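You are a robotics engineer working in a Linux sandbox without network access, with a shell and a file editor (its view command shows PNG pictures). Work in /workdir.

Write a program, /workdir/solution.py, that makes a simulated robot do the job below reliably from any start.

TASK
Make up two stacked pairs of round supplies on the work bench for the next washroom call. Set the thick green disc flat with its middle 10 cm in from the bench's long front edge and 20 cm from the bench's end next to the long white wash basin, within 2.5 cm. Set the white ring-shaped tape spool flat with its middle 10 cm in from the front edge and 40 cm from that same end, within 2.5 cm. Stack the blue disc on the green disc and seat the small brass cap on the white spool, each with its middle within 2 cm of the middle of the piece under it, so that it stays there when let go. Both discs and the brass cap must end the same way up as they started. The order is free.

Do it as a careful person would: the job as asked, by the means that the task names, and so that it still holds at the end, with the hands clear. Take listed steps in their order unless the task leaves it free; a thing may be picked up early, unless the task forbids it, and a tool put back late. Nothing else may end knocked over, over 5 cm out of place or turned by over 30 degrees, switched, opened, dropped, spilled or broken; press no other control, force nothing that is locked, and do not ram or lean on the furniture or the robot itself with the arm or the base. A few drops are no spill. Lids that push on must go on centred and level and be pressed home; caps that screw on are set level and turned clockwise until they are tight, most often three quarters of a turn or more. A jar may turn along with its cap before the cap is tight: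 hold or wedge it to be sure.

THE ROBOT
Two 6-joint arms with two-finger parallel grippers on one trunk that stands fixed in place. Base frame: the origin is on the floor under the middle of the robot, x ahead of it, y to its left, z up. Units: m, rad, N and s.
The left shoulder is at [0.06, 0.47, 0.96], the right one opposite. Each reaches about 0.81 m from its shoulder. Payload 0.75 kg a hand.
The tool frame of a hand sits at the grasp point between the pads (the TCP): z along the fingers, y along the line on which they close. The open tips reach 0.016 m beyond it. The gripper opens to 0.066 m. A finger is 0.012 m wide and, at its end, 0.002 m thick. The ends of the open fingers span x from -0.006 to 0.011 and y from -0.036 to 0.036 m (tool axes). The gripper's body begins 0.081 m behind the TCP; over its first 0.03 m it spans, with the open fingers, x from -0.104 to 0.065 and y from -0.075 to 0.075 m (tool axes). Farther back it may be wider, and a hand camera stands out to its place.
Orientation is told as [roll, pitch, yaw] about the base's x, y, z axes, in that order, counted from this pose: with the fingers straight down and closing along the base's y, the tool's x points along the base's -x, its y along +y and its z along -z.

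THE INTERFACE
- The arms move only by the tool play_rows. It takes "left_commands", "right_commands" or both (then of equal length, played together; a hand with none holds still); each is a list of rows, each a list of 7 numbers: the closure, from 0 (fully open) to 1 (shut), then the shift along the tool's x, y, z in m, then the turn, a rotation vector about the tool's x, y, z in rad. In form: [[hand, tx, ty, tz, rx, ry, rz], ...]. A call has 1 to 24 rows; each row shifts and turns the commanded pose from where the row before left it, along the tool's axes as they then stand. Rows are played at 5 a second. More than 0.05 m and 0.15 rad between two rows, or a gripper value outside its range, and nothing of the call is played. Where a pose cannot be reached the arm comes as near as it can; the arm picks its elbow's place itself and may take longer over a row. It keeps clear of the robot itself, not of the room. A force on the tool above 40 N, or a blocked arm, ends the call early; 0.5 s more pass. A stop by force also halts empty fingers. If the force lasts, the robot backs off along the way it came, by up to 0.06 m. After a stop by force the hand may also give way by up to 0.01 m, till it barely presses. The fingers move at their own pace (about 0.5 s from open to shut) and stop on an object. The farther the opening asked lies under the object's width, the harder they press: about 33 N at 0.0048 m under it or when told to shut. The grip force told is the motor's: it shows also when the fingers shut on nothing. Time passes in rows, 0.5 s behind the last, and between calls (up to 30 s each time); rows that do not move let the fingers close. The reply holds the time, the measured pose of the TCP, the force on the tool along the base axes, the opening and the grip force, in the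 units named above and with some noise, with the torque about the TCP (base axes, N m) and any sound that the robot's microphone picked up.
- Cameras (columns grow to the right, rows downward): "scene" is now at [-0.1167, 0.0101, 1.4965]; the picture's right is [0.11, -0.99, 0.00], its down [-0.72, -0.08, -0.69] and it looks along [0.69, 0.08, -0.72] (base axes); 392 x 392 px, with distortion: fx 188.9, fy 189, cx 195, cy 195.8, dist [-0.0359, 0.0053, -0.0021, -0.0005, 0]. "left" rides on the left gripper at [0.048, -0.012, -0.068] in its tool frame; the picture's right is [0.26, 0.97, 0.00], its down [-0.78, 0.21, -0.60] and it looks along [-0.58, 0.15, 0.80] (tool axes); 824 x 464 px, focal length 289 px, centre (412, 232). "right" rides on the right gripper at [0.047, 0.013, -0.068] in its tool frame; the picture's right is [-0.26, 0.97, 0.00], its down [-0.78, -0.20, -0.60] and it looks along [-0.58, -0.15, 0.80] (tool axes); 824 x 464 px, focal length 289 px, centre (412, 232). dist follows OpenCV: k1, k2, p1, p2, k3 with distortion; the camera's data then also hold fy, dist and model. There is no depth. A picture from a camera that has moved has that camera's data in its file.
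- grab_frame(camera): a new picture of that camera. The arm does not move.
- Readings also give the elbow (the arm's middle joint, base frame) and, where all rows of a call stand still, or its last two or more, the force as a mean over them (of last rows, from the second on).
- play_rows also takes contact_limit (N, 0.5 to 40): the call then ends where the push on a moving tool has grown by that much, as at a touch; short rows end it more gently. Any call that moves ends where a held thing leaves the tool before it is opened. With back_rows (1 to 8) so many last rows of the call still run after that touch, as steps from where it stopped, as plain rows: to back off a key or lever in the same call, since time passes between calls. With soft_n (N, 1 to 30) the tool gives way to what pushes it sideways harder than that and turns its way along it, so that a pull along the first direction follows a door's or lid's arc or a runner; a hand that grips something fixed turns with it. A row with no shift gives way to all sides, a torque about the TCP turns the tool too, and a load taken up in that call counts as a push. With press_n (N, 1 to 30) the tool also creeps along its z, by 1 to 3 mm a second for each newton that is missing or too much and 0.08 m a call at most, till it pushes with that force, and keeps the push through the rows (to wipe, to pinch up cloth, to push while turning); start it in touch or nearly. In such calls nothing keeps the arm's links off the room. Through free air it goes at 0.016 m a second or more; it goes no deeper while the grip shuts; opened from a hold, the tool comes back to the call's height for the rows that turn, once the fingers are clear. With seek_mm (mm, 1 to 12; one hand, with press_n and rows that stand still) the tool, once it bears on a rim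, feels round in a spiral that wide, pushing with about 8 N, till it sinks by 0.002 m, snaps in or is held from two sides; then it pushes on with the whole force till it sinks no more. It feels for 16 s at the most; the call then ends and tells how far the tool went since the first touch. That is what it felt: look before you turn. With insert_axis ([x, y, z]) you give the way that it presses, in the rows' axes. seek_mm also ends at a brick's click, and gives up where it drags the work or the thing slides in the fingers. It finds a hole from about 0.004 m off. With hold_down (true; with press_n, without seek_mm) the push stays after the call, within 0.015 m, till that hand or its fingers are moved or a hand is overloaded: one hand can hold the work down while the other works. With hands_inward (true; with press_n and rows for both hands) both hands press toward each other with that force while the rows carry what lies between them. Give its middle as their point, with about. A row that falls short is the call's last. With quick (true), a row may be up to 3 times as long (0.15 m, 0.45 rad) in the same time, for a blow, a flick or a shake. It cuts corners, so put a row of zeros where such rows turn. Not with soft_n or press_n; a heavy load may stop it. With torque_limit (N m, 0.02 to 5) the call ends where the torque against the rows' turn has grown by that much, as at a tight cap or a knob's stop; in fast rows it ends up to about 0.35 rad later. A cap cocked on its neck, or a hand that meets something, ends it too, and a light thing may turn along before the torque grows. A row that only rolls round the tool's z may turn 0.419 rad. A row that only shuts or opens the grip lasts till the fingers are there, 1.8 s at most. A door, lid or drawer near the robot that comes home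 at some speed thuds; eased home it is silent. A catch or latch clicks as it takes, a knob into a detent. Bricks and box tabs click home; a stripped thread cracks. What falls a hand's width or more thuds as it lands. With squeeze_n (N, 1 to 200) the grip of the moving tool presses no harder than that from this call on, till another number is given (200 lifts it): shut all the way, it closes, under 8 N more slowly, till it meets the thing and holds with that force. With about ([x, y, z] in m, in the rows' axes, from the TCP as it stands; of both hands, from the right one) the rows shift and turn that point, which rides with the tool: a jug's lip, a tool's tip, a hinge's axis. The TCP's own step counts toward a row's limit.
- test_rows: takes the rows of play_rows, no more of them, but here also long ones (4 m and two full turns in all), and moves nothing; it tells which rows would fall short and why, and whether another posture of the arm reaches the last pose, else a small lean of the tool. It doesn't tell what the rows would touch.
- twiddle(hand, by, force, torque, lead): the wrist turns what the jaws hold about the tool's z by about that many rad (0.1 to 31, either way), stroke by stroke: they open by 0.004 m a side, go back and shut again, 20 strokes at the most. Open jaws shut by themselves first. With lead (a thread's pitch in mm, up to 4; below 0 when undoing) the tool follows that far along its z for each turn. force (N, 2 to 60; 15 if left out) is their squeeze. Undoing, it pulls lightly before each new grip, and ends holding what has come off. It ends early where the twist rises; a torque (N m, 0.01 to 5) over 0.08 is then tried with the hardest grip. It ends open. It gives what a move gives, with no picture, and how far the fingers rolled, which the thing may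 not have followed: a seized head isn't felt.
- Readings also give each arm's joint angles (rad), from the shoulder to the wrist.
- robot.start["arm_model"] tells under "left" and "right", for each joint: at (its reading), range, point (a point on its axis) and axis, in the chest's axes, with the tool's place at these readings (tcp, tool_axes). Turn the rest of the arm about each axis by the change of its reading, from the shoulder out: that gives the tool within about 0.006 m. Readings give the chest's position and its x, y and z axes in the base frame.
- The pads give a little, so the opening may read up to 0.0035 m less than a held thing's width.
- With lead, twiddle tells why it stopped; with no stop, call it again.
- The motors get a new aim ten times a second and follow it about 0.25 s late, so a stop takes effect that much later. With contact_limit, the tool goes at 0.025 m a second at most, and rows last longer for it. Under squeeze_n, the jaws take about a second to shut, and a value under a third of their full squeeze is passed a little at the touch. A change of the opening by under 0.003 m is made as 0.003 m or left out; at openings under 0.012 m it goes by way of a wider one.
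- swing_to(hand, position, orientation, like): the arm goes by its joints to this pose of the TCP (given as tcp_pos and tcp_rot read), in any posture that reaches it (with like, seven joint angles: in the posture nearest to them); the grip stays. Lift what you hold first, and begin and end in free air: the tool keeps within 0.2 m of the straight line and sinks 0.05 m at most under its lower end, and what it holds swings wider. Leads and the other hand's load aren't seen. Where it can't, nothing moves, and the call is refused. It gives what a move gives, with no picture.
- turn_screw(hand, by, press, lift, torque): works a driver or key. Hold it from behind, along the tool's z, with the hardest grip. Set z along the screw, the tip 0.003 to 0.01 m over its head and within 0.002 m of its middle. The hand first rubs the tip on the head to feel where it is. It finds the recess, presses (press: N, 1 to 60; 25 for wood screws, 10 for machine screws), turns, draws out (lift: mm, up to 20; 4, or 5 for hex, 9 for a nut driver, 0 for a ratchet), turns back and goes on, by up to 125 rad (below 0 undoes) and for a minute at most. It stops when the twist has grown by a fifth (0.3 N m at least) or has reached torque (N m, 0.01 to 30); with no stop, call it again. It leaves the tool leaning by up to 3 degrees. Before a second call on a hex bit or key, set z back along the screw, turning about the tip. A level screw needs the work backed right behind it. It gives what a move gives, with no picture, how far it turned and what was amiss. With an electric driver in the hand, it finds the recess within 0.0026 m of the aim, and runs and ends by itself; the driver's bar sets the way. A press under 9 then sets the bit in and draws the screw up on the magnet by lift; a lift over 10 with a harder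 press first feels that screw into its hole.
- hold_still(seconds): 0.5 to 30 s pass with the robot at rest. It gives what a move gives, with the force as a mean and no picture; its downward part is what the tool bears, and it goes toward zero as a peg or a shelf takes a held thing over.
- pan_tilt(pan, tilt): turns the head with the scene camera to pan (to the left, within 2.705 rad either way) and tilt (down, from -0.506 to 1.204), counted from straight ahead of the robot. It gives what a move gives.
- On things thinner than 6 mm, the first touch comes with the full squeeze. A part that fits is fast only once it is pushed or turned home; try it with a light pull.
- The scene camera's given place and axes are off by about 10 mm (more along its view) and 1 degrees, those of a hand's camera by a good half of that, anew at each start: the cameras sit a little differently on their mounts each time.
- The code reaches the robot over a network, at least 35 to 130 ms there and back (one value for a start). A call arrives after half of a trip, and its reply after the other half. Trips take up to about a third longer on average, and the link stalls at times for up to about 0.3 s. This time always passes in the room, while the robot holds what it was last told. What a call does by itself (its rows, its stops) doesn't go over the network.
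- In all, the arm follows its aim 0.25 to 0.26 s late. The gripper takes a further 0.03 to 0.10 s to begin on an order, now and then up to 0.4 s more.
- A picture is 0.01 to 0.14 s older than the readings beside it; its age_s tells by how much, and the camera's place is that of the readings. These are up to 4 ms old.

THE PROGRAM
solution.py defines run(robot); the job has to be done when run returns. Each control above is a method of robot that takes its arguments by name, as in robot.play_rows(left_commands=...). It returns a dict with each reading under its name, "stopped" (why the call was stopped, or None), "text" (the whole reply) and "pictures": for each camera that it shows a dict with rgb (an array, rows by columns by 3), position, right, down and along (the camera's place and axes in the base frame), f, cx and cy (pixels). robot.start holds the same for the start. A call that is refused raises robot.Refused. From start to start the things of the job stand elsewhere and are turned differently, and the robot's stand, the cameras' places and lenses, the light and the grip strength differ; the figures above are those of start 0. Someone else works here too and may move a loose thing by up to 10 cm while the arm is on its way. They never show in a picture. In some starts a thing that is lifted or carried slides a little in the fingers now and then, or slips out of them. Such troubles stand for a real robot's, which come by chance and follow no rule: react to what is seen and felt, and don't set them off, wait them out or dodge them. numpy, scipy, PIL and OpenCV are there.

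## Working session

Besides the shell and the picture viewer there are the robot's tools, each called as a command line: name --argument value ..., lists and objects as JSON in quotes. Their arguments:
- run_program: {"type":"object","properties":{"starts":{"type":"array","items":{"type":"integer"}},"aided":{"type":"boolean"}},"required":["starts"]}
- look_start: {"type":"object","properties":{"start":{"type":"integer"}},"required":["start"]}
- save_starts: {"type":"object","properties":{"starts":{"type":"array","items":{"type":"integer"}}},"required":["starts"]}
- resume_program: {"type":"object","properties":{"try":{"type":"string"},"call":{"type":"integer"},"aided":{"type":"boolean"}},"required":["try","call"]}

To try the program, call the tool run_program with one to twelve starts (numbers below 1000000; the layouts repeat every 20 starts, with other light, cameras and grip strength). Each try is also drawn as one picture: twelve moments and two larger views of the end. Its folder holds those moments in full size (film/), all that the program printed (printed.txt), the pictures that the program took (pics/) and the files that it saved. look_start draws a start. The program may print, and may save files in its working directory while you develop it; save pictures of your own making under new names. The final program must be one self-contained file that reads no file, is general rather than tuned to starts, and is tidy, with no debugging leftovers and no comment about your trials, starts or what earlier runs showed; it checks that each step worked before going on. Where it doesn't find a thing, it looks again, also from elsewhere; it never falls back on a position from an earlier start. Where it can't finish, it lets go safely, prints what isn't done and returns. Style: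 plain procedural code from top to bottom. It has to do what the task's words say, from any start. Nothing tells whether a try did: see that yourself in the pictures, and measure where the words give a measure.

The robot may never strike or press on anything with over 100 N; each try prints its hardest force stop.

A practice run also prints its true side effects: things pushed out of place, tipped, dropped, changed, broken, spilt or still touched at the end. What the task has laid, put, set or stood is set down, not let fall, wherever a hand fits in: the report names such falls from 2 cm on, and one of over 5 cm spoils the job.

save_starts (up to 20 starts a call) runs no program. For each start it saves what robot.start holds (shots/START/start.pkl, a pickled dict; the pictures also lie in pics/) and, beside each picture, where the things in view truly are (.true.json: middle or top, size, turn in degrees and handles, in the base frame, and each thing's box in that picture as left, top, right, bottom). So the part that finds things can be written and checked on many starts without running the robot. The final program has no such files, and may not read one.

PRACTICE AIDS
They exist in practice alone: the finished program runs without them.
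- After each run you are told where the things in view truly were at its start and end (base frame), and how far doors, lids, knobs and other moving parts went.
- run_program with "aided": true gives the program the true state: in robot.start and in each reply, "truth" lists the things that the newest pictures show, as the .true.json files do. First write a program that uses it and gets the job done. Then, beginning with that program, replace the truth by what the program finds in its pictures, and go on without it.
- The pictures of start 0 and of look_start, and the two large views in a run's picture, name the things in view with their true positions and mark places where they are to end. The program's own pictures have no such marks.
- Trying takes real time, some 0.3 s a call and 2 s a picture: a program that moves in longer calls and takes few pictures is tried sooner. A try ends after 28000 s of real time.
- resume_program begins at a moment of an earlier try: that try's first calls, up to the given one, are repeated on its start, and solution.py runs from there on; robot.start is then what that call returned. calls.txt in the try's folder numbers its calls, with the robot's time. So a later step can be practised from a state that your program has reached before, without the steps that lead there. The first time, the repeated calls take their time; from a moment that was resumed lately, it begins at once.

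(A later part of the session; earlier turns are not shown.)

```bash
cd /workdir; cat dev/p_head.py dev/p_arm.py
```

```text
"""Stack the blue disc on the green disc and the brass cap on the white spool, at their places on the bench.

A piece's place is the middle of its underside, in the base frame. Units: m, rad, N, pixels.
"""
from itertools import product
from types import SimpleNamespace

import cv2
import numpy as np
from scipy import ndimage
from scipy.spatial.transform import Rotation

HANDS = ("left", "right")
UP = np.array([0.0, 0.0, 1.0])
FINGERS_DOWN = np.diag([-1.0, 1.0, -1.0])
JOINTS = [0, 1, 3, 4, 5, 6]
SHOULDER, ELBOW = 1, 2
FULL_OPENING = 0.066
TIP = 0.016
SQUEEZE = 20
SKID = 0.0015
MOST_STRETCH = 0.996
PLAIN_POSTURE = [0.0, -0.4, 0.0, 1.8, 0.0, 1.35, 0.0]

# The pieces, upper ones first.
#   width, tip_gap: how wide it is between the fingers, and how high their tips go over its underside
#   hole, dimpled: the radius of a hole through it, and whether a dimple marks its top
#   cuts, bleed: values of its likeness map that set it off from the bench, and how far its colour spreads
#   leans, steady: by how much it may be tipped after a fall, and how far off level its axis may be on its side
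#   shapes: the outlines it may show, each made of convex parts, each of rings (radius, height, corners, yaw)
PIECES = {
    "cap": SimpleNamespace(
        label="brass cap", radius=0.013, height=0.019, width=0.020, tip_gap=0.009, hole=0, dimpled=False,
        cuts=[0.2], bleed=0.0, leans=[0.8, 1.6, 2.4, 3.0], steady=0.53,
        shapes=[[[(0.0129, 0, 6, yaw), (0.0129, 0.008, 6, yaw)], [(0.0099, 0.008), (0.0099, 0.0186)]]
                for yaw in (0, 0.52)]),
    "blue": SimpleNamespace(
        label="blue disc", radius=0.022, height=0.018, width=0.043, tip_gap=0.005, hole=0, dimpled=True,
        cuts=[0.2], bleed=0.45, leans=[0.6, 1.4], steady=0.2,
        shapes=[[[(0.0197, 0), (0.0216, 0.0019), (0.0216, 0.0155), (0.0193, 0.018)]]]),
    "spool": SimpleNamespace(
        label="white spool", radius=0.022, height=0.0145, width=0.043, tip_gap=0.0035, hole=0.0115, dimpled=False,
        cuts=[0.65, 0.78, 0.9, 1.02], bleed=0.2, leans=[0.6], steady=0.2,
        shapes=[[[(0.0216, 0.0115), (0.0187, 0.0145)]],
                [[(0.0187, 0), (0.0216, 0.003), (0.0216, 0.0115), (0.0187, 0.0145)]]]),
    "green": SimpleNamespace(
        label="green disc", radius=0.026, height=0.022, width=0.051, tip_gap=0.006, hole=0, dimpled=True,
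        cuts=[0.13], bleed=0.45, leans=[0.6, 1.4], steady=0.2,
        shapes=[[[(0.0237, 0), (0.0255, 0.0018), (0.0255, 0.019), (0.0227, 0.022)]]]),
}

# The stacks: lower piece, upper piece, and how far from the basin's end of the bench they are to stand.
STACKS = (("green", "blue", 0.20), ("spool", "cap", 0.40))
FROM_FRONT = 0.10

# Where the hands look over the bench from, as hand, position and tilt; the first two always, the rest at need.
VIEWPOINTS = (("left", (0.40, 0.24, 1.10), 0.45), ("right", (0.42, -0.22, 1.06), 0.40),
              ("left", (0.44, 0.10, 1.04), 0.45), ("right", (0.44, -0.32, 1.04), 0.30),
              ("left", (0.44, 0.36, 1.04), 0.45), ("right", (0.44, -0.08, 1.04), 0.45),
              ("left", (0.48, 0.22, 1.06), 0.60), ("right", (0.48, -0.20, 1.06), 0.60))


class Trouble(Exception):
    """A step did not work out."""


# ---------------------------------------------------------------- geometry

def turn(vector):
    return cv2.Rodrigues(np.asarray(vector, float))[0]


def turn_vector(matrix):
    return Rotation.from_matrix(matrix).as_rotvec()


def tool_axes(tilt, yaw):
    """The tool's axes with the fingers leaning by tilt from straight down, toward the bearing yaw."""
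    return turn([0, 0, yaw]) @ turn([0, -tilt, 0]) @ FINGERS_DOWN


def flat_distance(a, b):
    return float(np.hypot(a[0] - b[0], a[1] - b[1]))


def heading(yaw):
    return np.array([np.cos(yaw), np.sin(yaw), 0.0])


def circle(radius, height, corners=32, yaw=0.0):
    angles = yaw + np.arange(corners) * 2 * np.pi / corners
    return np.c_[radius * np.cos(angles), radius * np.sin(angles), np.full(corners, height)]


def read_pose(reading, hand):
    axes = Rotation.from_euler("xyz", reading[hand + "_tcp_rot"]).as_matrix() @ FINGERS_DOWN
    return np.array(reading[hand + "_tcp_pos"]), axes


def camera_axes(picture):
    return Rotation.from_matrix(np.c_[picture["right"], picture["down"], picture["along"]]).as_matrix()


# ---------------------------------------------------------------- the arms

def describe_arm(start, hand):
    """All that is kept about one arm: its chain, its hand camera and what is learnt about both."""
    model = start["arm_model"][hand]
    chest = np.array(start["chest axes"]).T
    points = np.array(model["point"])[JOINTS] @ chest.T + start["chest position"]
    spins = np.array(model["axis"])[JOINTS] @ chest.T
    tcp = chest @ model["tcp"] + start["chest position"]
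    position, axes = read_pose(start, hand)
    picture = start["pictures"][hand]
    eye, mount = axes.T @ (np.array(picture["position"]) - position), axes.T @ camera_axes(picture)
    upper, fore = points[2] - points[1], points[4] - points[2]
    bend = np.arccos(upper @ fore / np.linalg.norm(upper) / np.linalg.norm(fore))
    at = np.array(model["at"])[JOINTS]
    shoulder_end = model["range"][SHOULDER][1] - 0.002
    lowest = np.arctan2(upper[2], np.hypot(*upper[:2])) - (shoulder_end - at[SHOULDER]) + 0.006
    return SimpleNamespace(
        hand=hand, points=points, spins=spins / np.linalg.norm(spins, axis=1)[:, None], at=at, tcp=tcp,
        axes=chest @ Rotation.from_matrix(np.array(model["tool_axes"]).T).as_matrix(),
        shoulder=points[1], reach=np.linalg.norm(upper) + np.linalg.norm(fore), fore_length=np.linalg.norm(fore),
        hand_length=np.linalg.norm(tcp - points[4]), straight=at[ELBOW] - bend, shoulder_end=shoulder_end,
        lowest_elbow=np.linalg.norm(upper) * np.array([np.cos(lowest), np.sin(lowest)]),
        aim=(position, axes), closure=0.0, held=None, held_at=None, least_opening=0.0, level=None, resting=False,
        lag_rising=np.array([-0.003, 0.010, -0.008, -0.002, 0.000, -0.002]),
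        lag_falling=np.array([0.003, 0.046, 0.015, 0.002, 0.008, 0.002]),
        given_eye=eye, given_mount=mount, eye=eye, mount=mount, eye_match=0.0, twist=np.eye(3), twist_doubt=0.06)


def forward(arm, joints):
    """The tool's position, axes and Jacobian at these joint angles."""
    rotation, shift = np.eye(3), np.zeros(3)
    spins, points = [], []
    for spin, point, angle in zip(arm.spins, arm.points, joints - arm.at):
        spins.append(rotation @ spin)
        points.append(rotation @ point + shift)
        step = turn(spin * angle)
        shift = shift + rotation @ (point - step @ point)
        rotation = rotation @ step
    position = rotation @ arm.tcp + shift
    spins = np.array(spins)
    return position, rotation @ arm.axes, np.c_[np.cross(spins, position - np.array(points)), spins].T


def inverse(arm, position, axes, joints, still_shoulder=False):
    """The joint angles near the given ones for this pose; with a still shoulder the tool's pitch gives way."""
    joints = joints.copy()
    for _ in range(30):
        now, now_axes, jacobian = forward(arm, joints)
        error = np.r_[position - now, turn_vector(axes @ now_axes.T)]
        weights = np.r_[np.ones(3), np.full(3, 0.02 if still_shoulder else 0.3)]
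        jacobian = jacobian * weights[:, None]
        if still_shoulder:
            jacobian[:, SHOULDER] = 0
        step = np.linalg.solve(jacobian.T @ jacobian + 1e-6 * np.eye(6), jacobian.T @ (error * weights))
        step *= min(1.0, 0.2 / max(np.abs(step).max(), 1e-9))
        joints += step
        joints[ELBOW] = max(joints[ELBOW], arm.straight + 0.05)
        if np.abs(step).max() < 1e-4:
            break
    return joints


def wrist_of(arm, pose):
    """The wrist's place for this pose of the tool, counted from the shoulder."""
    return pose[0] - arm.hand_length * pose[1][:, 2] - arm.shoulder


def wrist_bend(arm, pose):
    """How far the tool points under the line of the forearm. Near zero the wrist flips over."""
    wrist = wrist_of(arm, pose)
    pitch = np.arctan2(wrist[2], np.hypot(*wrist[:2])) - np.arccos(min(1, np.linalg.norm(wrist) / arm.reach))
    return np.arcsin(pose[1][:, 2] @ (np.sin(pitch) * heading(np.arctan2(wrist[1], wrist[0])) - np.cos(pitch) * UP))


def within_reach(arm, pose):
    """The pose, drawn level toward the shoulder as far as the arm needs to get there."""
    wrist, (out, up) = wrist_of(arm, pose), arm.lowest_elbow
    farthest = min(np.sqrt((MOST_STRETCH * arm.reach) ** 2 - wrist[2] ** 2),
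                   out + np.sqrt(arm.fore_length ** 2 - min(0.0, wrist[2] - up) ** 2))
    return pose[0] - max(0.0, 1 - farthest / np.hypot(*wrist[:2])) * wrist * [1, 1, 0], pose[1]


def as_read(arm, pose):
    """What the readings tell when the tool truly has this pose."""
    return pose[0], arm.twist.T @ pose[1]


def joints_of(job, arm, pose):
    return inverse(arm, *pose, np.array(job.reading[arm.hand + "_joint angles"])[JOINTS])


def tcp_of(job, arm):
    return read_pose(job.reading, arm.hand)[0]


def opening_of(job, arm):
    return job.reading[arm.hand + "_opening"]


def rows_between(start, end, closure):
    shift, spin = end[0] - start[0], turn_vector(start[1].T @ end[1])
    count = int(max(np.linalg.norm(shift) / 0.045, np.linalg.norm(spin) / 0.14)) + 1
    return [[float(closure), *((start[1] @ turn(spin * i / count)).T @ shift / count).tolist(),
             *(spin / count).tolist()] for i in range(count)]


def play(job, arm, rows, end, **options):
    """Play rows that lead the commanded pose to end. Tells whether the robot got through them."""
    for first in range(0, len(rows), 24):
        job.reading = job.robot.play_rows(**{arm.hand + "_commands": rows[first:first + 24]}, **options)
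        if job.reading["stopped"] or "out of reach" in job.reading["text"]:
            arm.aim = read_pose(job.reading, arm.hand)
            return False
    arm.aim = end
    return True


def still_rows(arm, count):
    return [[float(arm.closure), 0, 0, 0, 0, 0, 0]] * count


def move_once(job, arm, target, step, trim, in_free_air=True):
    """Go straight to a pose as it is read, leading each joint by its friction lag. A trim spares the shoulder."""
    position, axes = read_pose(job.reading, arm.hand)
    joints = first = joints_of(job, arm, (position, axes))
    lag = joints - joints_of(job, arm, arm.aim)
    target = within_reach(arm, target)
    if trim:
        end = forward(arm, inverse(arm, *target, joints, still_shoulder=True))[:2]
        trim = np.linalg.norm(turn_vector(end[1].T @ target[1])) < 0.025
        target = end if trim else target
    way, spin = target[0] - position, turn_vector(axes.T @ target[1])
    count = int(max(np.linalg.norm(way) / step, np.linalg.norm(spin) / (5 * step))) + 1
    path = []
    for share in np.arange(1, count + 1) / count:
        ahead = inverse(arm, *within_reach(arm, (position + share * way, axes @ turn(spin * share))), joints, trim)
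        path += list(np.linspace(joints, ahead, int(abs(ahead - joints)[ELBOW] / (5 * step)) + 2)[1:])
        joints = ahead
    rows, aim, joints = [], arm.aim, first
    for index, ahead in enumerate(path):
        pull = np.clip((ahead - joints) / 0.003, -1, 1)
        lag = lag + np.abs(pull) * (np.where(pull > 0, arm.lag_rising, arm.lag_falling) - lag)
        for wanted in ([joints, ahead] if index == 0 and len(path) > 1 else [ahead]):
            command = wanted - lag
            command[SHOULDER] = min(command[SHOULDER], arm.shoulder_end)
            command[ELBOW] = max(command[ELBOW], arm.straight + 0.08)
            following = forward(arm, command)[:2]
            rows += rows_between(aim, following, arm.closure)
            aim = following
        joints = ahead
    through = play(job, arm, rows + still_rows(arm, 1), aim)
    if in_free_air and through:
        learn_lag(job, arm, first, pull)
    return through


def learn_lag(job, arm, before, pull):
    joints = joints_of(job, arm, read_pose(job.reading, arm.hand))
    lag = joints - joints_of(job, arm, arm.aim)
    slid = np.abs(joints - before) > 0.004
    rising = np.where(slid, pull > 0.9, lag < arm.lag_rising)
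    falling = np.where(slid, pull < -0.9, lag > arm.lag_falling)
    surprise = np.clip(rising * (lag - arm.lag_rising) + falling * (lag - arm.lag_falling), -0.02, 0.02)
    arm.lag_rising = arm.lag_rising + surprise * np.where(rising, 0.6, 0.2)
    arm.lag_falling = np.maximum(arm.lag_falling + surprise * np.where(falling, 0.6, 0.2), arm.lag_rising + 0.002)


def move(job, arm, pose, tolerance=0.012, step=0.025):
    """Bring the tool to a true pose along a straight line, and correct it till it is there or stays stuck."""
    arm.resting = False
    target = within_reach(arm, as_read(arm, pose))
    errors, lags = [np.linalg.norm(tcp_of(job, arm) - target[0])], []
    for _ in range(6):
        lags.append((arm.lag_rising, arm.lag_falling))
        through = move_once(job, arm, target, step, trim=errors[-1] < 0.012)
        check_grip(job, arm)
        errors.append(np.linalg.norm(tcp_of(job, arm) - target[0]))
        if errors[-1] < tolerance or (errors[-1] > 0.03 and through):
            break
        if len(errors) > 3 and np.ptp(errors[-4:]) < 0.001:
            arm.lag_rising, arm.lag_falling = lags[-3]
            relax(job, arm)
            break
    if errors[-1] > tolerance + 0.008:
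        raise Trouble(f"the {arm.hand} hand stays {errors[-1]:.3f} m off its way")


def relax(job, arm):
    """Command a pose at which the arm stays where it is without pushing."""
    joints = joints_of(job, arm, read_pose(job.reading, arm.hand))
    margin = (arm.lag_falling - arm.lag_rising) / 4
    lag = np.clip(joints - joints_of(job, arm, arm.aim), arm.lag_rising + margin, arm.lag_falling - margin)
    end = forward(arm, joints - lag)[:2]
    play(job, arm, rows_between(arm.aim, end, arm.closure), end)


def set_opening(job, arm, opening):
    arm.closure = max(0.0, 1 - opening / FULL_OPENING)
    play(job, arm, still_rows(arm, 4), arm.aim, squeeze_n=SQUEEZE)


def check_grip(job, arm):
    if arm.held and opening_of(job, arm) < arm.least_opening:
        name, arm.held = arm.held, None
        job.last_seen[name] = np.r_[tcp_of(job, arm)[:2], arm.level]
        job.set_down -= set(crowding(job, name, job.last_seen[name], 0.03))
        raise Trouble(f"the {PIECES[name].label} slipped out of the {arm.hand} hand")
```

```bash
cd /workdir; cat dev/p_see.py
```

```text
# ---------------------------------------------------------------- pictures

def camera_rays(picture, pixels):
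    """Unit rays through these pixels, in the camera's axes."""
    matrix = np.array([[picture["f"], 0, picture["cx"]], [0, picture.get("fy", picture["f"]), picture["cy"]], [0, 0, 1]])
    flat = cv2.undistortPoints(np.array(pixels, float).reshape(-1, 1, 2), matrix,
                               np.array(picture.get("dist", np.zeros(5)), float)).reshape(-1, 2)
    rays = np.c_[flat, np.ones(len(flat))]
    return rays / np.linalg.norm(rays, axis=1)[:, None]


def square_to_room(picture, guess, doubt, hidden=None):
    """The camera's axes, near the guess, in which the picture's straight lines run along the room's three axes."""
    grey = cv2.cvtColor(picture["rgb"], cv2.COLOR_RGB2GRAY)
    lines = cv2.createLineSegmentDetector().detect((255 * (grey / 255) ** 0.7).astype(np.uint8))[0]
    if lines is None:
        return guess
    lines = lines.reshape(-1, 4)
    length = np.hypot(*(lines[:, 2:] - lines[:, :2]).T)
    keep = length > picture["f"] / 16
    if hidden is not None:
        keep &= sample(hidden, (lines[:, :2] + lines[:, 2:]) / 2) < 0.5
    if keep.sum() < 6:
        return guess
    ends = camera_rays(picture, lines[keep, :2]), camera_rays(picture, lines[keep, 2:])
    normals, middles = np.cross(*ends), ends[0] + ends[1]
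    normals /= np.linalg.norm(normals, axis=1)[:, None]
    middles /= np.linalg.norm(middles, axis=1)[:, None]
    noise = 0.003 + 0.35 / np.minimum(length[keep], 200)
    axes, each = guess, np.arange(len(noise))
    for slack in np.r_[1.5 * doubt * 0.7 ** np.arange(10), 0, 0, 0]:
        across = np.sqrt(1 - np.minimum((middles @ axes.T) ** 2, 0.98))
        errors = normals @ axes.T / across
        nearest = np.abs(errors).argmin(axis=1)
        errors = errors[each, nearest]
        slopes = np.cross(normals @ axes.T, np.eye(3)[nearest]) / across[each, nearest][:, None]
        weights = 1 / noise ** 2 / (1 + (errors / (1.5 * noise + slack)) ** 2) ** 2
        axes = turn(-np.linalg.solve((slopes.T * weights) @ slopes + np.eye(3) / doubt ** 2,
                                     slopes.T @ (weights * errors) + turn_vector(axes @ guess.T) / doubt ** 2)) @ axes
    return axes


def blurred(image):
    return cv2.GaussianBlur(image.astype(np.float32), (0, 0), 0.7)


def sample(image, pixels):
    return ndimage.map_coordinates(image, [pixels[..., 1], pixels[..., 0]], order=1, mode="nearest")


def project(view, points):
    seen = (points - view.position) @ view.axes
    return seen[..., :2] / np.maximum(seen[..., 2:], 0.005) * view.focal + view.centre


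def likeness_maps(rgb):
    """For each piece, how much each pixel looks like it, once the colour cast is taken out."""
    image = blurred(rgb)
    few = image[::4, ::4].reshape(-1, 3)
    few = few[few.mean(axis=1) >= np.median(few.mean(axis=1))]
    cast = np.median(few / (few.mean(axis=1)[:, None] + 1), axis=0)
    red, green, blue = cv2.split(image / (cast / cast.mean()))
    return {"green": (green - np.maximum(red, blue)) / (green + 12),
            "blue": (blue - np.maximum(red, green)) / (blue + 12),
            "cap": 0.7 * np.minimum(1.5 * (green - blue), red - blue) / (np.maximum(red, green) + 12),
            "spool": np.minimum(np.minimum(red, green), blue) / (np.median(few) + 60)}


def nearest_edges(image, pixels, normals, span):
    """How far out along each normal the image falls most steeply, and by how much it falls there."""
    steps = np.arange(-span - 1.5, span + 1.51, 0.5)
    profiles = sample(image, pixels[:, None] + steps[None, :, None] * normals[:, None])
    falls = profiles[:, :-4] - profiles[:, 4:]
    steps = steps[2:-2]
    best = (falls * (1 - 0.5 * (steps / (span + 1)) ** 2))[:, 1:-1].argmax(axis=1) + 1
    before, peak, after = (falls[np.arange(len(best)), best + k] for k in (-1, 0, 1))
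    fine = np.clip(0.5 * (before - after) / np.minimum(before - 2 * peak + after, -1e-6), -1, 1)
    return steps[best] + 0.5 * fine, peak


def border_points(view, corners, spacing):
    """Points along the closed line through the corners, with their outward normals in the picture."""
    pixels = project(view, corners)
    sides = np.roll(pixels, -1, axis=0) - pixels
    lengths = np.linalg.norm(sides, axis=1) + 1e-9
    walked = np.r_[0, np.cumsum(lengths)]
    count = int(np.clip(walked[-1] / spacing, 16, 120))
    stops = (np.arange(count) + 0.5) * walked[-1] / count
    side = np.searchsorted(walked, stops) - 1
    share = ((stops - walked[side]) / lengths[side])[:, None]
    points = corners[side] * (1 - share) + np.roll(corners, -1, axis=0)[side] * share
    normals = (sides[:, ::-1] * [1, -1] / lengths[:, None])[side]
    outward = np.sign(np.sum(normals * (project(view, points) - pixels.mean(axis=0))))
    return points, normals * outward


# ---------------------------------------------------------------- the fingers in the picture

def finger_outline(side, opening, back):
    """The corners of a finger's outline as its camera sees it, from the tip to so far back (tool axes)."""
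    inner = opening / 2
    return np.array([[-0.0052 - 0.33 * back, side * (inner + 0.08 * back), TIP - back],
                     [-0.0052, side * inner, TIP], [0.0052, side * inner, TIP],
                     [0.0052, side * (inner + 0.0008), TIP],
                     [0.0052 + 0.23 * back, side * (inner + 0.0008 + 0.32 * back), TIP - back]])


def tool_view(picture, eye, mount):
    return SimpleNamespace(position=eye, axes=mount, focal=picture["f"],
                           centre=np.array([picture["cx"], picture["cy"]]))


def finger_mask(arm, picture, opening):
    """The pixels that the fingers hide, with a margin."""
    mask = np.zeros(picture["rgb"].shape[:2], np.uint8)
    view = tool_view(picture, arm.eye, arm.mount)
    for side in (-1, 1):
        corners = project(view, finger_outline(side, opening, 0.03))
        for end, root in ((0, 1), (4, 3)):
            way = corners[end] - corners[root]
            corners[end] = corners[root] + 1500 * way / np.linalg.norm(way)
        cv2.fillPoly(mask, [np.round(corners).astype(np.int32)], 1)
    margin = 9 if arm.eye_match else 61
    return cv2.dilate(mask, np.ones((margin, margin), np.uint8)).astype(np.float32)


def find_eye(arm, picture, opening):
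    """Learn how the camera truly sits on the hand from where it sees the fingertips, if they show clearly."""
    dark = -np.log(blurred(picture["rgb"].mean(axis=2)) + 60)
    view = tool_view(picture, arm.eye, arm.mount)
    grid = np.mgrid[-70:71:1.5, -70:71:1.5].reshape(2, -1).T
    fingers = []
    for side in (-1, 1):
        points, normals = border_points(view, finger_outline(side, opening, 0.02), 3)
        keep = points[:, 2] > TIP - 0.019
        points, normals = points[keep], normals[keep]
        pixels = project(view, points) + grid[:, None]
        contrast = sample(dark, pixels - 4 * normals) - sample(dark, pixels + 4 * normals)
        fingers.append((points, normals, pixels[np.minimum(contrast, 0.3).mean(axis=1).argmax()]))
    points, normals, targets = (np.vstack(part) for part in zip(*fingers))
    strength = np.ones(len(points))
    for span in (8, 6, 4, 3, 2, 2):
        shift, spin, _ = fit_shift(view, points, normals, targets, strength, span / 3, TIP * UP, UP[None])
        view.position, view.axes = turn(-spin) @ (view.position - shift), turn(-spin) @ view.axes
        pixels = project(view, points)
        offsets, fall = nearest_edges(dark, pixels, normals, span)
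        targets, strength = pixels + offsets[:, None] * normals, np.clip(fall / 0.15, 0, 1)
    match = np.mean((np.abs(offsets) < 1.2) & (fall > 0.04))
    if match > max(0.88, arm.eye_match) and np.linalg.norm(view.position - arm.given_eye) < 0.03:
        arm.eye, arm.mount, arm.eye_match = view.position, view.axes, match


def fit_shift(view, points, normals, targets, strength, slack, middle, spins):
    """The shift, and the turn about the spins through middle, that lay the points on the targets' edges."""
    ways = [*np.eye(3), *(np.cross(spin, points - middle) for spin in spins)]
    change = np.zeros(len(ways))
    for _ in range(4):
        moved = points + sum(amount * way for amount, way in zip(change, ways))
        pixels = project(view, moved)
        slopes = np.stack([np.sum((project(view, moved + 1e-5 * way) - pixels) * normals, axis=1) / 1e-5
                           for way in ways], axis=1)
        errors = np.sum((targets - pixels) * normals, axis=1)
        weights = strength / (1 + (errors / (slack if change.any() else 4 * slack)) ** 2)
        stiffness = (slopes.T * weights) @ slopes + np.diag([1e3] * 3 + [3] * len(spins))
        change += np.linalg.solve(stiffness, slopes.T @ (weights * errors))
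    return change[:3], change[3:] @ spins, stiffness


# ---------------------------------------------------------------- the pieces in the picture

def hulls(view, shape, place, axes):
    """For each convex part of a shape, the corners on its silhouette."""
    found = []
    for part in shape:
        corners = place + np.vstack([circle(*ring) for ring in part]) @ axes.T
        found.append(corners[cv2.convexHull(project(view, corners).astype(np.float32), returnPoints=False)[:, 0]])
    return found


def outline(view, name, shape, place, axes):
    """Points on the edges of a piece, with the normals that lead off it."""
    piece, parts = PIECES[name], hulls(view, shape, place, axes)
    edges = []
    for part in parts:
        points, normals = border_points(view, part, 3)
        for other in parts:
            if other is not part:
                polygon = project(view, other).astype(np.float32)
                free = [cv2.pointPolygonTest(polygon, tuple(pixel), False) < 0 for pixel in project(view, points)]
                points, normals = points[free], normals[free]
        edges.append((points, normals))
    if piece.hole:
        points, normals = border_points(view, place + circle(piece.hole, piece.height) @ axes.T, 3)
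        edges.append((points, -normals))
    return [np.vstack(part) for part in zip(*edges)]


def in_sight(view, pixels):
    size = np.array(view.hidden.shape[::-1])
    return (pixels > 3).all(axis=-1) & (pixels < size - 4).all(axis=-1) & (sample(view.hidden, pixels) < 0.5)


def fit_piece(view, name, shape, place, lean=None):
    """Lay a piece's outline on the picture's edges, upright or from a guessed lean. None if it does not lie on them."""
    piece, image = PIECES[name], view.maps[name]
    axes, spins = (np.eye(3), UP[None]) if lean is None else (turn(lean), np.eye(3))
    middle = place + UP * piece.height / 2
    for span in (12, 9, 7, 5, 3, 2, 1.5, 1.5):
        points, normals = outline(view, name, shape, middle - axes[:, 2] * piece.height / 2, axes)
        pixels = project(view, points)
        size = np.ptp(pixels, axis=0).max()
        shown = in_sight(view, pixels)
        if shown.mean() < 0.3 or not 8 < size < 400 or (middle - view.position) @ view.axes[:, 2] < 0.03:
            return None
        points, normals, pixels = points[shown], normals[shown], pixels[shown]
        span *= np.clip(size / 60, 0.5, 2) if span > 2 else 1
        offsets, fall = nearest_edges(image, pixels, normals, span)
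        if np.median(fall) < 0.03:
            return None
        offsets -= piece.bleed
        shift, spin, stiffness = fit_shift(view, points, normals, pixels + offsets[:, None] * normals,
                                           np.clip(fall / 0.1, 0, 1), max(0.6, span / 4), middle, spins)
        middle, axes = middle + shift, turn(np.clip(spin, -0.2, 0.2)) @ axes
    inside, outside = (sample(image, pixels + way * normals) for way in (-2, 3))
    on_edge = np.clip(fall / 0.05, 0, 1) / (1 + (offsets / (0.8 + size / 150)) ** 4)
    match = np.mean(on_edge * (inside > 0.8 * piece.cuts[0]))
    if match < 0.62 or np.median(inside - outside) < 0.15:
        return None
    place = middle - axes[:, 2] * piece.height / 2
    distance = np.linalg.norm(place - view.position)
    doubt = np.sqrt(np.linalg.eigvalsh(np.linalg.inv(stiffness)[:3, :3])[-1]) + 0.01 * distance
    return SimpleNamespace(view=view, place=place, middle=middle, axes=axes, shape=shape, doubt=doubt,
                           distance=distance, score=match * shown.mean() ** (0.3 if size > 50 else 1))


def blob_places(view, name):
    """Where a piece would have to be to make each patch of its colour."""
    piece = PIECES[name]
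    for cut in piece.cuts:
        patches = ((view.maps[name] > cut) & (view.hidden < 0.5)).astype(np.uint8)
        for contour in cv2.findContours(patches, cv2.RETR_LIST, cv2.CHAIN_APPROX_NONE)[0]:
            hull = cv2.convexHull(contour)
            moments = cv2.moments(hull)
            if moments["m00"] < 60 or cv2.contourArea(contour) < 0.6 * moments["m00"]:
                continue
            ray = camera_rays(view.picture, [moments["m10"] / moments["m00"], moments["m01"] / moments["m00"]])[0]
            solid_angle = (moments["m00"] + len(contour) / 2) * ray[2] ** 3 / view.focal ** 2
            ray = view.axes @ ray
            heights = [ring[1] for part in piece.shapes[0] for ring in part]
            face = np.pi * piece.width ** 2 / 4 * -ray[2] + piece.width * np.ptp(heights) * np.hypot(*ray[:2])
            if ray[2] < -0.15:
                yield view.position + ray * np.sqrt(face / solid_angle) - UP * (min(heights) + max(heights)) / 2


def on_the_bench(job, view, place, slack):
    """Whether a piece might stand here, as far as the bench is known."""
    low, high = (0.7, 1.0) if view.level is None else (view.level, view.level + PIECES["green"].height)
    if job.corner is not None:
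        along, inward = bench_axes(job) @ (place - job.corner)
        if min(along, inward) < -slack or inward > 0.3 + slack:
            return False
    return low - slack < place[2] < high + slack and 0.4 < place[0] < 0.85


def likely(job, view, name, place, slack):
    return np.linalg.norm(place - view.tcp) < 0.04 if name == view.held else on_the_bench(job, view, place, slack)


def first_guesses(job, view, name, expected):
    """Where to try a piece's outline: where it is expected and on the patches of its colour."""
    guesses = []
    for guess in [*expected, *blob_places(view, name)]:
        distance = np.linalg.norm(guess - view.position)
        fresh = all(np.linalg.norm(guess - old) > 0.03 * distance for old in guesses)
        if fresh and likely(job, view, name, guess, 0.01 + 0.15 * distance):
            guesses.append(guess)
    return guesses


def find_piece(job, view, name, expected):
    """The best fit for an upright piece, or None. Less is asked of a fit where the piece is expected."""
    fits = []
    for guess, shape in product(first_guesses(job, view, name, expected), PIECES[name].shapes):
        fit = fit_piece(view, name, shape, guess)
        if fit:
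            known = any(np.linalg.norm(fit.place - place) < 0.02 for place in expected)
            if (known or fit.score > 0.75) and likely(job, view, name, fit.place, 0.012 + 0.01 * known + 2 * fit.doubt):
                fits.append(fit)
    return max(fits, key=lambda fit: fit.score, default=None)


def find_tipped(job, views, name):
    """The best fits for a piece at any lean that agree with each other, one from each view at most."""
    leans = [np.zeros(3)] + [lean * heading(yaw) for lean in PIECES[name].leans for yaw in np.arange(8) * np.pi / 4]
    found = []
    for view in views:
        view.hidden = view.fingers
        guesses = [guess for guess in first_guesses(job, view, name, [job.last_seen[name]])
                   if flat_distance(guess, job.last_seen[name]) < 0.25]
        fits = [fit_piece(view, name, shape, guess, lean)
                for guess, shape, lean in product(guesses, PIECES[name].shapes, leans)]
        found.append(sorted(filter(None, fits), key=lambda fit: -fit.score))
    groups = []
    for fit in sum(found, []):
        alike = [[other for other in fits if other.axes[:, 2] @ fit.axes[:, 2] > 0.94
                  and np.linalg.norm(other.middle - fit.middle) < 0.012] for fits in found]
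        groups.append([fits[0] for fits in alike if fits])
    return max(groups, key=lambda group: sum(fit.score for fit in group), default=[])


def top_side(name, fit):
    """The way a disc's top faces, by whether the dark rim of its dimple shows. The longer, the surer."""
    piece, view, axis = PIECES[name], fit.view, fit.axes[:, 2]
    facing = axis @ (view.position - fit.middle) / fit.distance
    rings = [circle(share * piece.radius, np.sign(facing) * piece.height / 2) for share in np.arange(0.1, 0.66, 0.025)]
    pixels = project(view, fit.middle + np.array(rings) @ fit.axes.T)
    if not piece.dimpled or abs(facing) < 0.35 or not in_sight(view, pixels).all():
        return np.zeros(3)
    light = np.log(sample(blurred(view.picture["rgb"].max(axis=2)), pixels) + 10)
    grooves = (np.minimum(light[:-10], light[10:]) - light[5:-5]).max(axis=0)
    return (np.percentile(grooves, 80) - 0.04) * np.sign(facing) * axis


def follow_tipped(job, view, name, axis):
    """Correct the place of a tipped piece with a known axis by this view, if it shows there."""
    place, half = job.places[name], UP * PIECES[name].height / 2
    lean = np.arccos(axis[2]) * heading(np.arctan2(axis[1], axis[0]) + np.pi / 2)
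    fits = [fit_piece(view, name, shape, guess, lean)
            for guess in first_guesses(job, view, name, [place]) for shape in PIECES[name].shapes]
    fits = [fit for fit in fits if fit and np.linalg.norm(fit.middle - half - place) < 0.015]
    if fits:
        job.places[name] = max(fits, key=lambda fit: fit.score).middle - half


def shows_colour(view, name, place):
    """Whether what can be seen of a piece's top at this place has its colour."""
    piece = PIECES[name]
    pixels = project(view, place + circle(0.75 * piece.radius, piece.height))
    pixels = pixels[in_sight(view, pixels)]
    return len(pixels) > 0 and np.median(sample(view.maps[name], pixels)) > piece.cuts[0]


def settle(job, view, name, fit):
    """Move a fit along the line of sight toward the level that the piece rests on, as far as that is surer."""
    ray = (fit.place - view.position) / fit.distance
    on_bench = rest = fit.place + ray * (view.level - fit.place[2]) / ray[2]
    for other, place in job.places.items():
        on_top = on_bench + ray * PIECES[other].height / ray[2]
        beside = flat_distance(place, on_bench) > PIECES[other].radius + PIECES[name].radius
        higher = fit.place[2] > view.level + PIECES[other].height / 2
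        fits_on = PIECES[other].width > PIECES[name].width and flat_distance(place, on_top) < PIECES[other].radius
        if fits_on and (higher or not beside):
            rest = on_top
    share = fit.doubt ** 2 / (fit.doubt ** 2 + (0.004 / ray[2]) ** 2)
    fit.place = fit.place + share * (rest - fit.place)
    fit.doubt = fit.doubt * np.sqrt(1 - share) + 0.01 * fit.distance


def take_view(job, arm):
    """A new picture from a hand's camera, with the true pose of that camera and of the tool."""
    picture = job.robot.grab_frame(camera=arm.hand)["pictures"][arm.hand]
    axes = camera_axes(picture) @ arm.given_mount.T
    tcp = np.array(picture["position"]) - axes @ arm.given_eye
    if arm.eye_match < 0.98 and arm.closure == 0:
        find_eye(arm, picture, opening_of(job, arm))
    hidden = finger_mask(arm, picture, opening_of(job, arm))
    true_axes = square_to_room(picture, arm.twist @ axes @ arm.mount, arm.twist_doubt, hidden) @ arm.mount.T
    arm.twist, arm.twist_doubt = true_axes @ axes.T, 0.02
    view = tool_view(picture, tcp + true_axes @ arm.eye, true_axes @ arm.mount)
    view.picture, view.maps, view.fingers, view.hidden = picture, likeness_maps(picture["rgb"]), hidden, hidden.copy()
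    view.tcp, view.tool, view.held, view.level = tcp, true_axes, arm.held, arm.level
    return view


def look(job, arm):
    """Take a view and find the pieces in it. Their known places give way to sharper or clearly different ones."""
    view = take_view(job, arm)
    view.found = {}
    for name in sorted(PIECES, key=lambda name: name != arm.held):
        expected = [job.last_seen[name]] if name in job.last_seen else []
        fit = find_piece(job, view, name, [view.tcp + view.tool @ arm.held_at] if name == arm.held else expected)
        if fit:
            view.found[name] = fit
            for hull in hulls(view, fit.shape, fit.place, fit.axes):
                corners = np.round(project(view, hull)).astype(np.int32)
                cv2.fillPoly(view.hidden, [corners], 1)
                cv2.polylines(view.hidden, [corners], True, 1, 7)
    standing = {name: fit for name, fit in view.found.items() if name != arm.held}
    if arm.level is None:
        heights = [fit.place[2] for name, fit in standing.items() if name != "cap"]
        if not heights:
            return view
        view.level = arm.level = float(np.median(heights))
    for name, fit in reversed(standing.items()):
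        settle(job, view, name, fit)
        if (name not in job.places or fit.doubt < job.doubts[name] + 0.002
                or fit.doubt < 0.008 and flat_distance(fit.place, job.places[name]) > 0.004 + 2.5 * fit.doubt):
            job.places[name], job.last_seen[name], job.doubts[name] = fit.place, fit.place, fit.doubt
    return view


# ---------------------------------------------------------------- the bench in the picture

def bench_axes(job):
    """The ways along the bench's front edge, away from the basin, and inward from that edge."""
    return np.array([job.along, np.cross(job.along, UP)])


def find_edge(view, start, outward, stretch):
    """Sweep the stretch from a start on the bench's top outward: where it first lies along an edge, or None."""
    steps = np.arange(0, 0.45, 0.001)
    pixels = project(view, start + steps[:, None, None] * outward + np.linspace(0, 1, 60)[:, None] * stretch)
    image = np.log(cv2.GaussianBlur(view.picture["rgb"].astype(np.float32), (0, 0), 0.8) + 20)
    colours = np.stack([sample(channel, pixels) for channel in cv2.split(image)], axis=-1)
    shown = in_sight(view, pixels)
    strengths = []
    for near, far, both in zip(colours, colours[4:], shown[:-4] & shown[4:]):
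        if both.sum() >= 15:
            strengths.append(np.percentile(np.abs(far - near)[both].max(axis=1), 40))
        elif len(strengths) < 20:
            strengths.append(0.0)
        else:
            break
    for index, strength in enumerate(strengths[:-4]):
        if strength > 0.15 and strength >= max(strengths[index:index + 4]):
            return start + steps[index + 2] * outward + stretch / 2
    return None


def measure_bench(job, arm, view):
    """Note where this view shows the bench's front edge and its end, and set the goals by all such points."""
    if view.level is None or not job.places:
        return
    xs, ys, _ = np.array(list(job.places.values())).T
    beside = np.clip(view.position[1], ys.min(), max(ys.min(), ys.max() - 0.15))
    front = find_edge(view, np.array([xs.min(), beside, view.level]), np.array([-1.0, 0, 0]), np.array([0, 0.15, 0]))
    if front is not None:
        job.front_points.append(front)
    if not job.front_points:
        return
    fronts = np.array(job.front_points)
    middle = np.median(fronts, axis=0)
    if arm.hand == "right":
        end = find_edge(view, np.array([middle[0] + 0.012, ys.min(), view.level]), np.array([0, -1.0, 0]),
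                        np.array([0.1, 0, 0]))
        if end is not None:
            job.end_points.append(end)
    if job.end_points:
        offsets = fronts - middle
        job.along = np.array([offsets[:, 0] @ offsets[:, 1] / (offsets[:, 1] @ offsets[:, 1] + 0.02), 1, 0])
        job.along /= np.linalg.norm(job.along)
        job.corner = middle + job.along * (job.along @ (np.median(job.end_points, axis=0) - middle))
        job.goals = {lower: job.corner + [from_end, FROM_FRONT] @ bench_axes(job) for lower, _, from_end in STACKS}
```

```bash
cd /workdir; sed -n 1,330p dev/p_do.py
```

```text
# ---------------------------------------------------------------- planning

def grasp_pose(name, place, tilt, yaw):
    """The tool's pose with its fingertips low at both sides of a piece, a little past its middle."""
    axes = tool_axes(tilt, yaw)
    lean = np.sin(tilt) * (0.006 * heading(yaw) + 0.0052 * UP)
    camera_clear = 0.002 + 0.06 * np.sin(tilt) - 0.106 * np.cos(tilt)
    return place + lean + UP * max(PIECES[name].tip_gap, camera_clear) - TIP * axes[:, 2], axes


def pinch_pose(name, place, tilt, yaw):
    """The tool's pose with its fingertips just past the middle of a tipped piece."""
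    axes = tool_axes(tilt, yaw)
    return place + UP * PIECES[name].height / 2 - (TIP - 0.004) * axes[:, 2], axes


def raised(pose, up, back=0.0):
    """The pose lifted by up, and drawn back along the fingers by back."""
    return pose[0] + up * UP - back * pose[1][:, 2], pose[1]


def hover(pose):
    return raised(pose, 0.065 + 0.05 * pose[1][2, 2], 0.05)


def open_width(name):
    return min(FULL_OPENING, PIECES[name].width + 0.022)


def hand_points(opening):
    """Points on the outside of the fingers, and on the lowest parts of the hand and its camera (tool axes)."""
    fingers = [[across * (0.0052 + 0.33 * up), side * (opening / 2 + 0.001 + outer * 0.33 * up), TIP - up]
               for up in np.arange(0, 0.061, 0.006) for side in (-1, 1) for across in (-1, 1) for outer in (0, 1)]
    rail = [[0.03, y, z] for y in np.linspace(-0.08, 0.08, 9) for z in (-0.06, -0.08, -0.1)]
    camera = [[x, y, z] for x, z in ((0.048, -0.062), (0.057, -0.075), (0.066, -0.09), (0.068, -0.11))
              for y in (-0.028, 0, 0.028)]
    back = [[-0.104, y, z] for y in (-0.04, 0, 0.04) for z in (-0.081, -0.11)]
    return np.array(fingers + rail + camera + back)


def bearing_of(arm, place):
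    return np.arctan2(place[1] - arm.shoulder[1], place[0] - arm.shoulder[0])


def nearest_arm(job, place):
    return min(job.arms.values(), key=lambda arm: flat_distance(place, arm.shoulder))


def shoulder_distance(job, place):
    return flat_distance(place, nearest_arm(job, place).shoulder)


def grasp_cost(arm, name, pose, places, sliding=False):
    """How awkward a grasp is, by the arm's stretch, the wrist's bend and swerve and the room left to the other pieces."""
    swerve = np.arccos(np.clip(pose[1][:, 1] @ heading(bearing_of(arm, pose[0]) + np.pi / 2), -1, 1))
    poses = as_read(arm, pose), as_read(arm, hover(pose))
    stretch = max(np.linalg.norm(wrist_of(arm, each)) for each in poses) / arm.reach
    bend = min(wrist_bend(arm, each) for each in poses)
    short = flat_distance(poses[0][0], within_reach(arm, poses[0])[0])
    if swerve > 1.7 or bend < 0.12 or short > 0.006 + sliding * 0.4 * PIECES[name].radius:
        return np.inf
    hand = pose[0] + hand_points(open_width(name)) @ pose[1].T
    gap = min((np.maximum(np.hypot(*(hand - spot)[:, :2].T) - PIECES[other].radius,
                          hand[:, 2] - spot[2] - PIECES[other].height).min() for other, spot in places.items()), default=1)
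    if gap < 0.002:
        return np.inf
    return ((max(0, stretch - 0.92) / 0.03) ** 2 + (short / 0.002) ** 2 + (max(0, 0.014 - gap) / 0.004) ** 2
            + (swerve / 0.7) ** 2 + (max(0, 0.3 - bend) / 0.1) ** 2)


def neighbours(name, place, places):
    """The places of the other pieces, but for the one that this piece rests on."""
    return {other: spot for other, spot in places.items() if other != name and flat_distance(spot, place) > 0.02}


def best_yaw(arm, name, place, tilt, places, sliding=False):
    """The cost and yaw of the best grasp of an upright piece at this tilt."""
    others = neighbours(name, place, places)
    return min((grasp_cost(arm, name, grasp_pose(name, place, tilt, yaw), others, sliding), yaw)
               for yaw in bearing_of(arm, place) + np.radians(np.arange(-90, 91, 15)))


def plan_carry(job, name, origin, target, places, sliding=False):
    """The hand, tilt and yaws that take a piece best from origin to target, or None. A looser grip does to slide it."""
    plans = []
    for arm in job.arms.values():
        if max(flat_distance(origin, arm.shoulder), flat_distance(target, arm.shoulder)) > 0.82:
            continue
        for tilt in np.radians([50, 55, 60, 63] if sliding else range(20, 56, 5)):
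            cost_up, yaw_up = best_yaw(arm, name, origin, tilt, places, sliding)
            cost_down, yaw_down = best_yaw(arm, name, target, tilt, places, sliding)
            cost = cost_up + cost_down + 2 * ((tilt - 0.35) / 0.3) ** 2
            if cost < np.inf:
                plans.append(SimpleNamespace(
                    cost=cost, arm=arm, name=name, origin=origin, target=target, tilt=tilt, yaw_up=yaw_up,
                    yaw_down=yaw_down, sliding=sliding, support=None, final=False))
    return min(plans, key=lambda plan: plan.cost, default=None)


def at_goal(job, lower):
    """Whether a lower piece stands at its goal; once it is set there, the two hands' views may differ a little."""
    slack = 0.017 if lower in job.set_down else 0.008
    return lower in job.places and flat_distance(job.places[lower], job.goals[lower]) < slack


def stacked(job, lower, upper):
    return lower in job.places and upper in job.places and flat_distance(job.places[lower], job.places[upper]) < 0.013


def finished(job, name):
    return name not in job.tipped and any(
        at_goal(job, lower) and (name == lower or name == upper and stacked(job, lower, upper))
        for lower, upper, _ in STACKS)


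def destination(job, name):
    """Where a piece is to end, and on what."""
    for lower, upper, _ in STACKS:
        if name == upper:
            below = job.places[lower] if at_goal(job, lower) else job.goals[lower]
            return below + UP * PIECES[lower].height, lower
    return job.goals[name], None


def crowding(job, name, place, room):
    """The other pieces that would be nearer than room to this one at that place."""
    return [other for other, spot in job.places.items()
            if other != name and flat_distance(spot, place) < PIECES[name].radius + PIECES[other].radius + room]


def lying_on(job, name):
    return [other for other in crowding(job, name, job.places[name], -0.006) if PIECES[other].width < PIECES[name].width]


def far_pieces(job):
    """The pieces that only a flat hand reaches, each with the stretch of bench that the hand needs before it."""
    backs = np.linspace(0.04, 0.18, 8)[:, None]
    return {name: place - backs * heading(bearing_of(nearest_arm(job, place), place))
            for name, place in job.places.items() if 0.715 < shoulder_distance(job, place) < 0.805}


def free_spots(job, name, origin):
    """Places on the bench where a piece is in nobody's way, the handiest first."""
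    target = destination(job, name)[0]
    needed = [point for other, stretch in far_pieces(job).items() if other != name for point in stretch]
    spots = [job.corner + [along, inward] @ bench_axes(job)
             for along in np.arange(0.08, 0.8, 0.02) for inward in np.arange(0.045, 0.15, 0.02)]
    spots = [spot for spot in spots if not crowding(job, name, spot, 0.035) and flat_distance(spot, origin) > 0.025
             and all(flat_distance(spot, point) > 0.085 for point in [*job.goals.values(), *needed])
             and abs(spot[1]) < 0.43 and shoulder_distance(job, spot) < 0.69]
    return sorted(spots, key=lambda spot: flat_distance(spot, origin) + 0.5 * flat_distance(spot, target)
                  + 2 * max(0, shoulder_distance(job, spot) - 0.65))


def plan_aside(job, name):
    """A plan to set a piece aside, at a spot from where it can go on to its end with ease."""
    origin, (target, support) = job.places[name], destination(job, name)
    later = {**job.places, **job.goals} if support else job.places
    plans = []
    for spot in free_spots(job, name, origin)[:30]:
        plan = plan_carry(job, name, origin, spot, job.places)
        onward = plan and plan_carry(job, name, spot, target, later)
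        if onward:
            plans.append((plan.cost + onward.cost + 20 * flat_distance(origin, spot), len(plans), plan))
        if len(plans) == 8:
            break
    return min(plans)[2] if plans else None


def plan_home(job, name):
    """A plan to bring a piece to its end, if all is ready there."""
    target, support = destination(job, name)
    if (support and not at_goal(job, support)) or set(crowding(job, name, target, 0.02)) - {support}:
        return None
    plan = plan_carry(job, name, job.places[name], target, job.places)
    if plan is None or plan.cost > 8 + 10 * job.asides[name]:
        return None
    plan.support, plan.final = support, True
    return plan


def plan_nearer(job, name):
    """A plan to slide a piece that is too far for a good grip a little toward the shoulder."""
    origin = job.places[name]
    target = origin - 0.035 * heading(bearing_of(nearest_arm(job, origin), origin))
    if shoulder_distance(job, origin) < 0.755 or crowding(job, name, target, 0.01):
        return None
    return plan_carry(job, name, origin, target, job.places, sliding=True)


def next_plan(job):
    """What to move next. Far pieces come first, and what keeps a flat hand from them makes way."""
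    lowers, uppers, _ = zip(*STACKS)
    movable = [name for name in lowers + uppers
               if name in job.places and name not in job.tipped and not lying_on(job, name)]
    loose = [name for name in movable if not finished(job, name)]
    far = {name: stretch for name, stretch in far_pieces(job).items() if name in loose}
    hindering = {other for name, stretch in far.items() for point in stretch for other in crowding(job, name, point, 0.025)}
    in_the_way = {other for name in lowers if name in job.places and not finished(job, name)
                  for other in lying_on(job, name) + crowding(job, name, job.goals[name], 0.02)}
    ready = [name for name in loose if name in lowers or at_goal(job, destination(job, name)[1])]
    for planner, names in ((plan_home, far), (plan_aside, far), (plan_nearer, far),
                           (plan_aside, [name for name in movable if name in hindering and job.asides[name] < 2]),
                           (plan_home, loose),
                           (plan_aside, [name for name in loose if name in in_the_way] + ready + loose)):
        for name in names:
            plan = planner(job, name)
            if plan:
                return plan
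    return None


def turns_left(arm, name, spot, axis):
    """About how many more turns a piece needs once it is let go with this axis. They are widest near the shoulder."""
    if axis[2] > 0.77:
        return 4 * (1 - axis[2])
    far = max(0, flat_distance(spot, arm.shoulder) - 0.49) / 0.1
    if axis[2] < -PIECES[name].steady:
        return 3 + far
    lengthwise = (axis @ heading(bearing_of(arm, spot))) ** 2
    return 1.2 + far + 0.5 * lengthwise + 0.6 * min(1, axis[2] / PIECES[name].steady) ** 2


def plan_righting(job, arm, name, axis):
    """The grasp and the release that leave a tipped piece upright, or else lying handier for that; or None."""
    piece, place, tilts = PIECES[name], job.places[name], np.radians(np.arange(-35, 56, 10))
    others = neighbours(name, place, job.places)
    grasps, releases = [], []
    for tilt, skew in product(tilts, np.radians(np.arange(0, 360, 15))):
        pose = pinch_pose(name, place, tilt, np.arctan2(axis[1], axis[0]) + skew)
        endwise = (pose[1][:, 1] @ axis) ** 2
        cost = grasp_cost(arm, name, pose, others) + 30 * endwise * (1 - endwise) * piece.width / piece.height
        if cost < np.inf:
            grasps.append((cost, pose))
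    spots = [np.r_[spot[:2], arm.level] for spot in free_spots(job, name, place)]
    spots = spots[:18:3] + sorted(spots, key=lambda spot: flat_distance(spot, arm.shoulder))[:4]
    for spot, tilt, swerve in product(spots, tilts, np.linspace(-1.5, 1.5, 7)):
        pose = pinch_pose(name, spot, tilt, bearing_of(arm, spot) + swerve)
        cost = grasp_cost(arm, name, pose, others) + 5 * flat_distance(spot, place)
        if cost < np.inf:
            releases.append((cost, pose, spot))
    plans, before = [], turns_left(arm, name, place, axis)
    for (cost_up, grasp), (cost_down, release, spot) in product(grasps, releases):
        turned = release[1] @ grasp[1].T @ axis
        higher = piece.radius * np.hypot(*turned[:2]) + piece.height / 2 * (abs(turned[2]) - 1)
        after = turns_left(arm, name, spot, turned)
        plans.append(SimpleNamespace(cost=cost_up + cost_down + 10 * after + 30 * (after > before - 0.3),
                                     grasp=grasp, release=raised(release, higher), spot=spot))
    return min(plans, key=lambda plan: plan.cost, default=None)


# ---------------------------------------------------------------- the steps

def overview_pose(hand, position, tilt):
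    """A pose that has the front edge of the bench run across the hand's picture."""
    return np.array(position), tool_axes(tilt, -0.26 if hand == "left" else 0.26)


def rest_pose(hand):
    return overview_pose(hand, (0.36, 0.38 if hand == "left" else -0.38, 1.12), 0.35)


def rest(job, arm):
    if not arm.resting:
        move(job, arm, rest_pose(arm.hand), tolerance=0.03)
        arm.resting = True


def make_room(job, arm):
    for other in job.arms.values():
        if other is not arm:
            rest(job, other)


def unwind(job, arm):
    """Lift an empty hand clear and swing it to rest, which untwists its wrist and tells what pose is commanded."""
    pose = read_pose(job.reading, arm.hand)
    if pose[0][2] < 1.0:
        move_once(job, arm, raised(pose, 1.0 - pose[0][2], 0.03), 0.015, trim=False, in_free_air=False)
    position, axes = rest_pose(arm.hand)
    angles = Rotation.from_matrix(axes @ FINGERS_DOWN).as_euler("xyz")
    try:
        job.reading = job.robot.swing_to(hand=arm.hand, position=position.tolist(), orientation=angles.tolist(),
                                         like=PLAIN_POSTURE)
        arm.aim = read_pose(job.reading, arm.hand) if job.reading["stopped"] else (position, axes)
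    except job.robot.Refused:
        rest(job, arm)
    set_opening(job, arm, FULL_OPENING)
    arm.resting = True


def survey(job):
    """Find all pieces anew, and the bench if it isn't known yet, from as many viewpoints as it takes."""
    job.places, job.overviews = {}, []
    bench_known = job.corner is not None
    for count, (hand, position, tilt) in enumerate(VIEWPOINTS, 1):
        arm = job.arms[hand]
        make_room(job, arm)
        move(job, arm, overview_pose(hand, position, tilt), tolerance=0.03)
        view = look(job, arm)
        job.overviews.append(view)
        if not bench_known:
            measure_bench(job, arm, view)
        ready = bench_known or (min(len(job.front_points), len(job.end_points)) >= 2
                                and all(arm.eye_match for arm in job.arms.values()))
        if count >= 2 and ready and len(job.places) == len(PIECES):
            return
    if job.corner is None:
        raise Trouble("the bench's corner is not to be seen")


def sighting(view, name):
    if name not in view.found:
        raise Trouble(f"the {PIECES[name].label} is not where it was")
    return view.found[name].place


def grip(job, arm, name, held_at, least_width):
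    set_opening(job, arm, 0)
    arm.least_opening = least_width - 0.008
    if not arm.least_opening < opening_of(job, arm) < PIECES[name].width + 0.011:
        raise Trouble(f"the fingers missed the {PIECES[name].label}")
    arm.held, arm.held_at = name, held_at * [1, 0, 1]
    job.set_down.discard(name)
    del job.places[name]


def pick_up(job, plan):
    """Grip a piece. False if it turns out to stand elsewhere, so that the plan has to be made again."""
```

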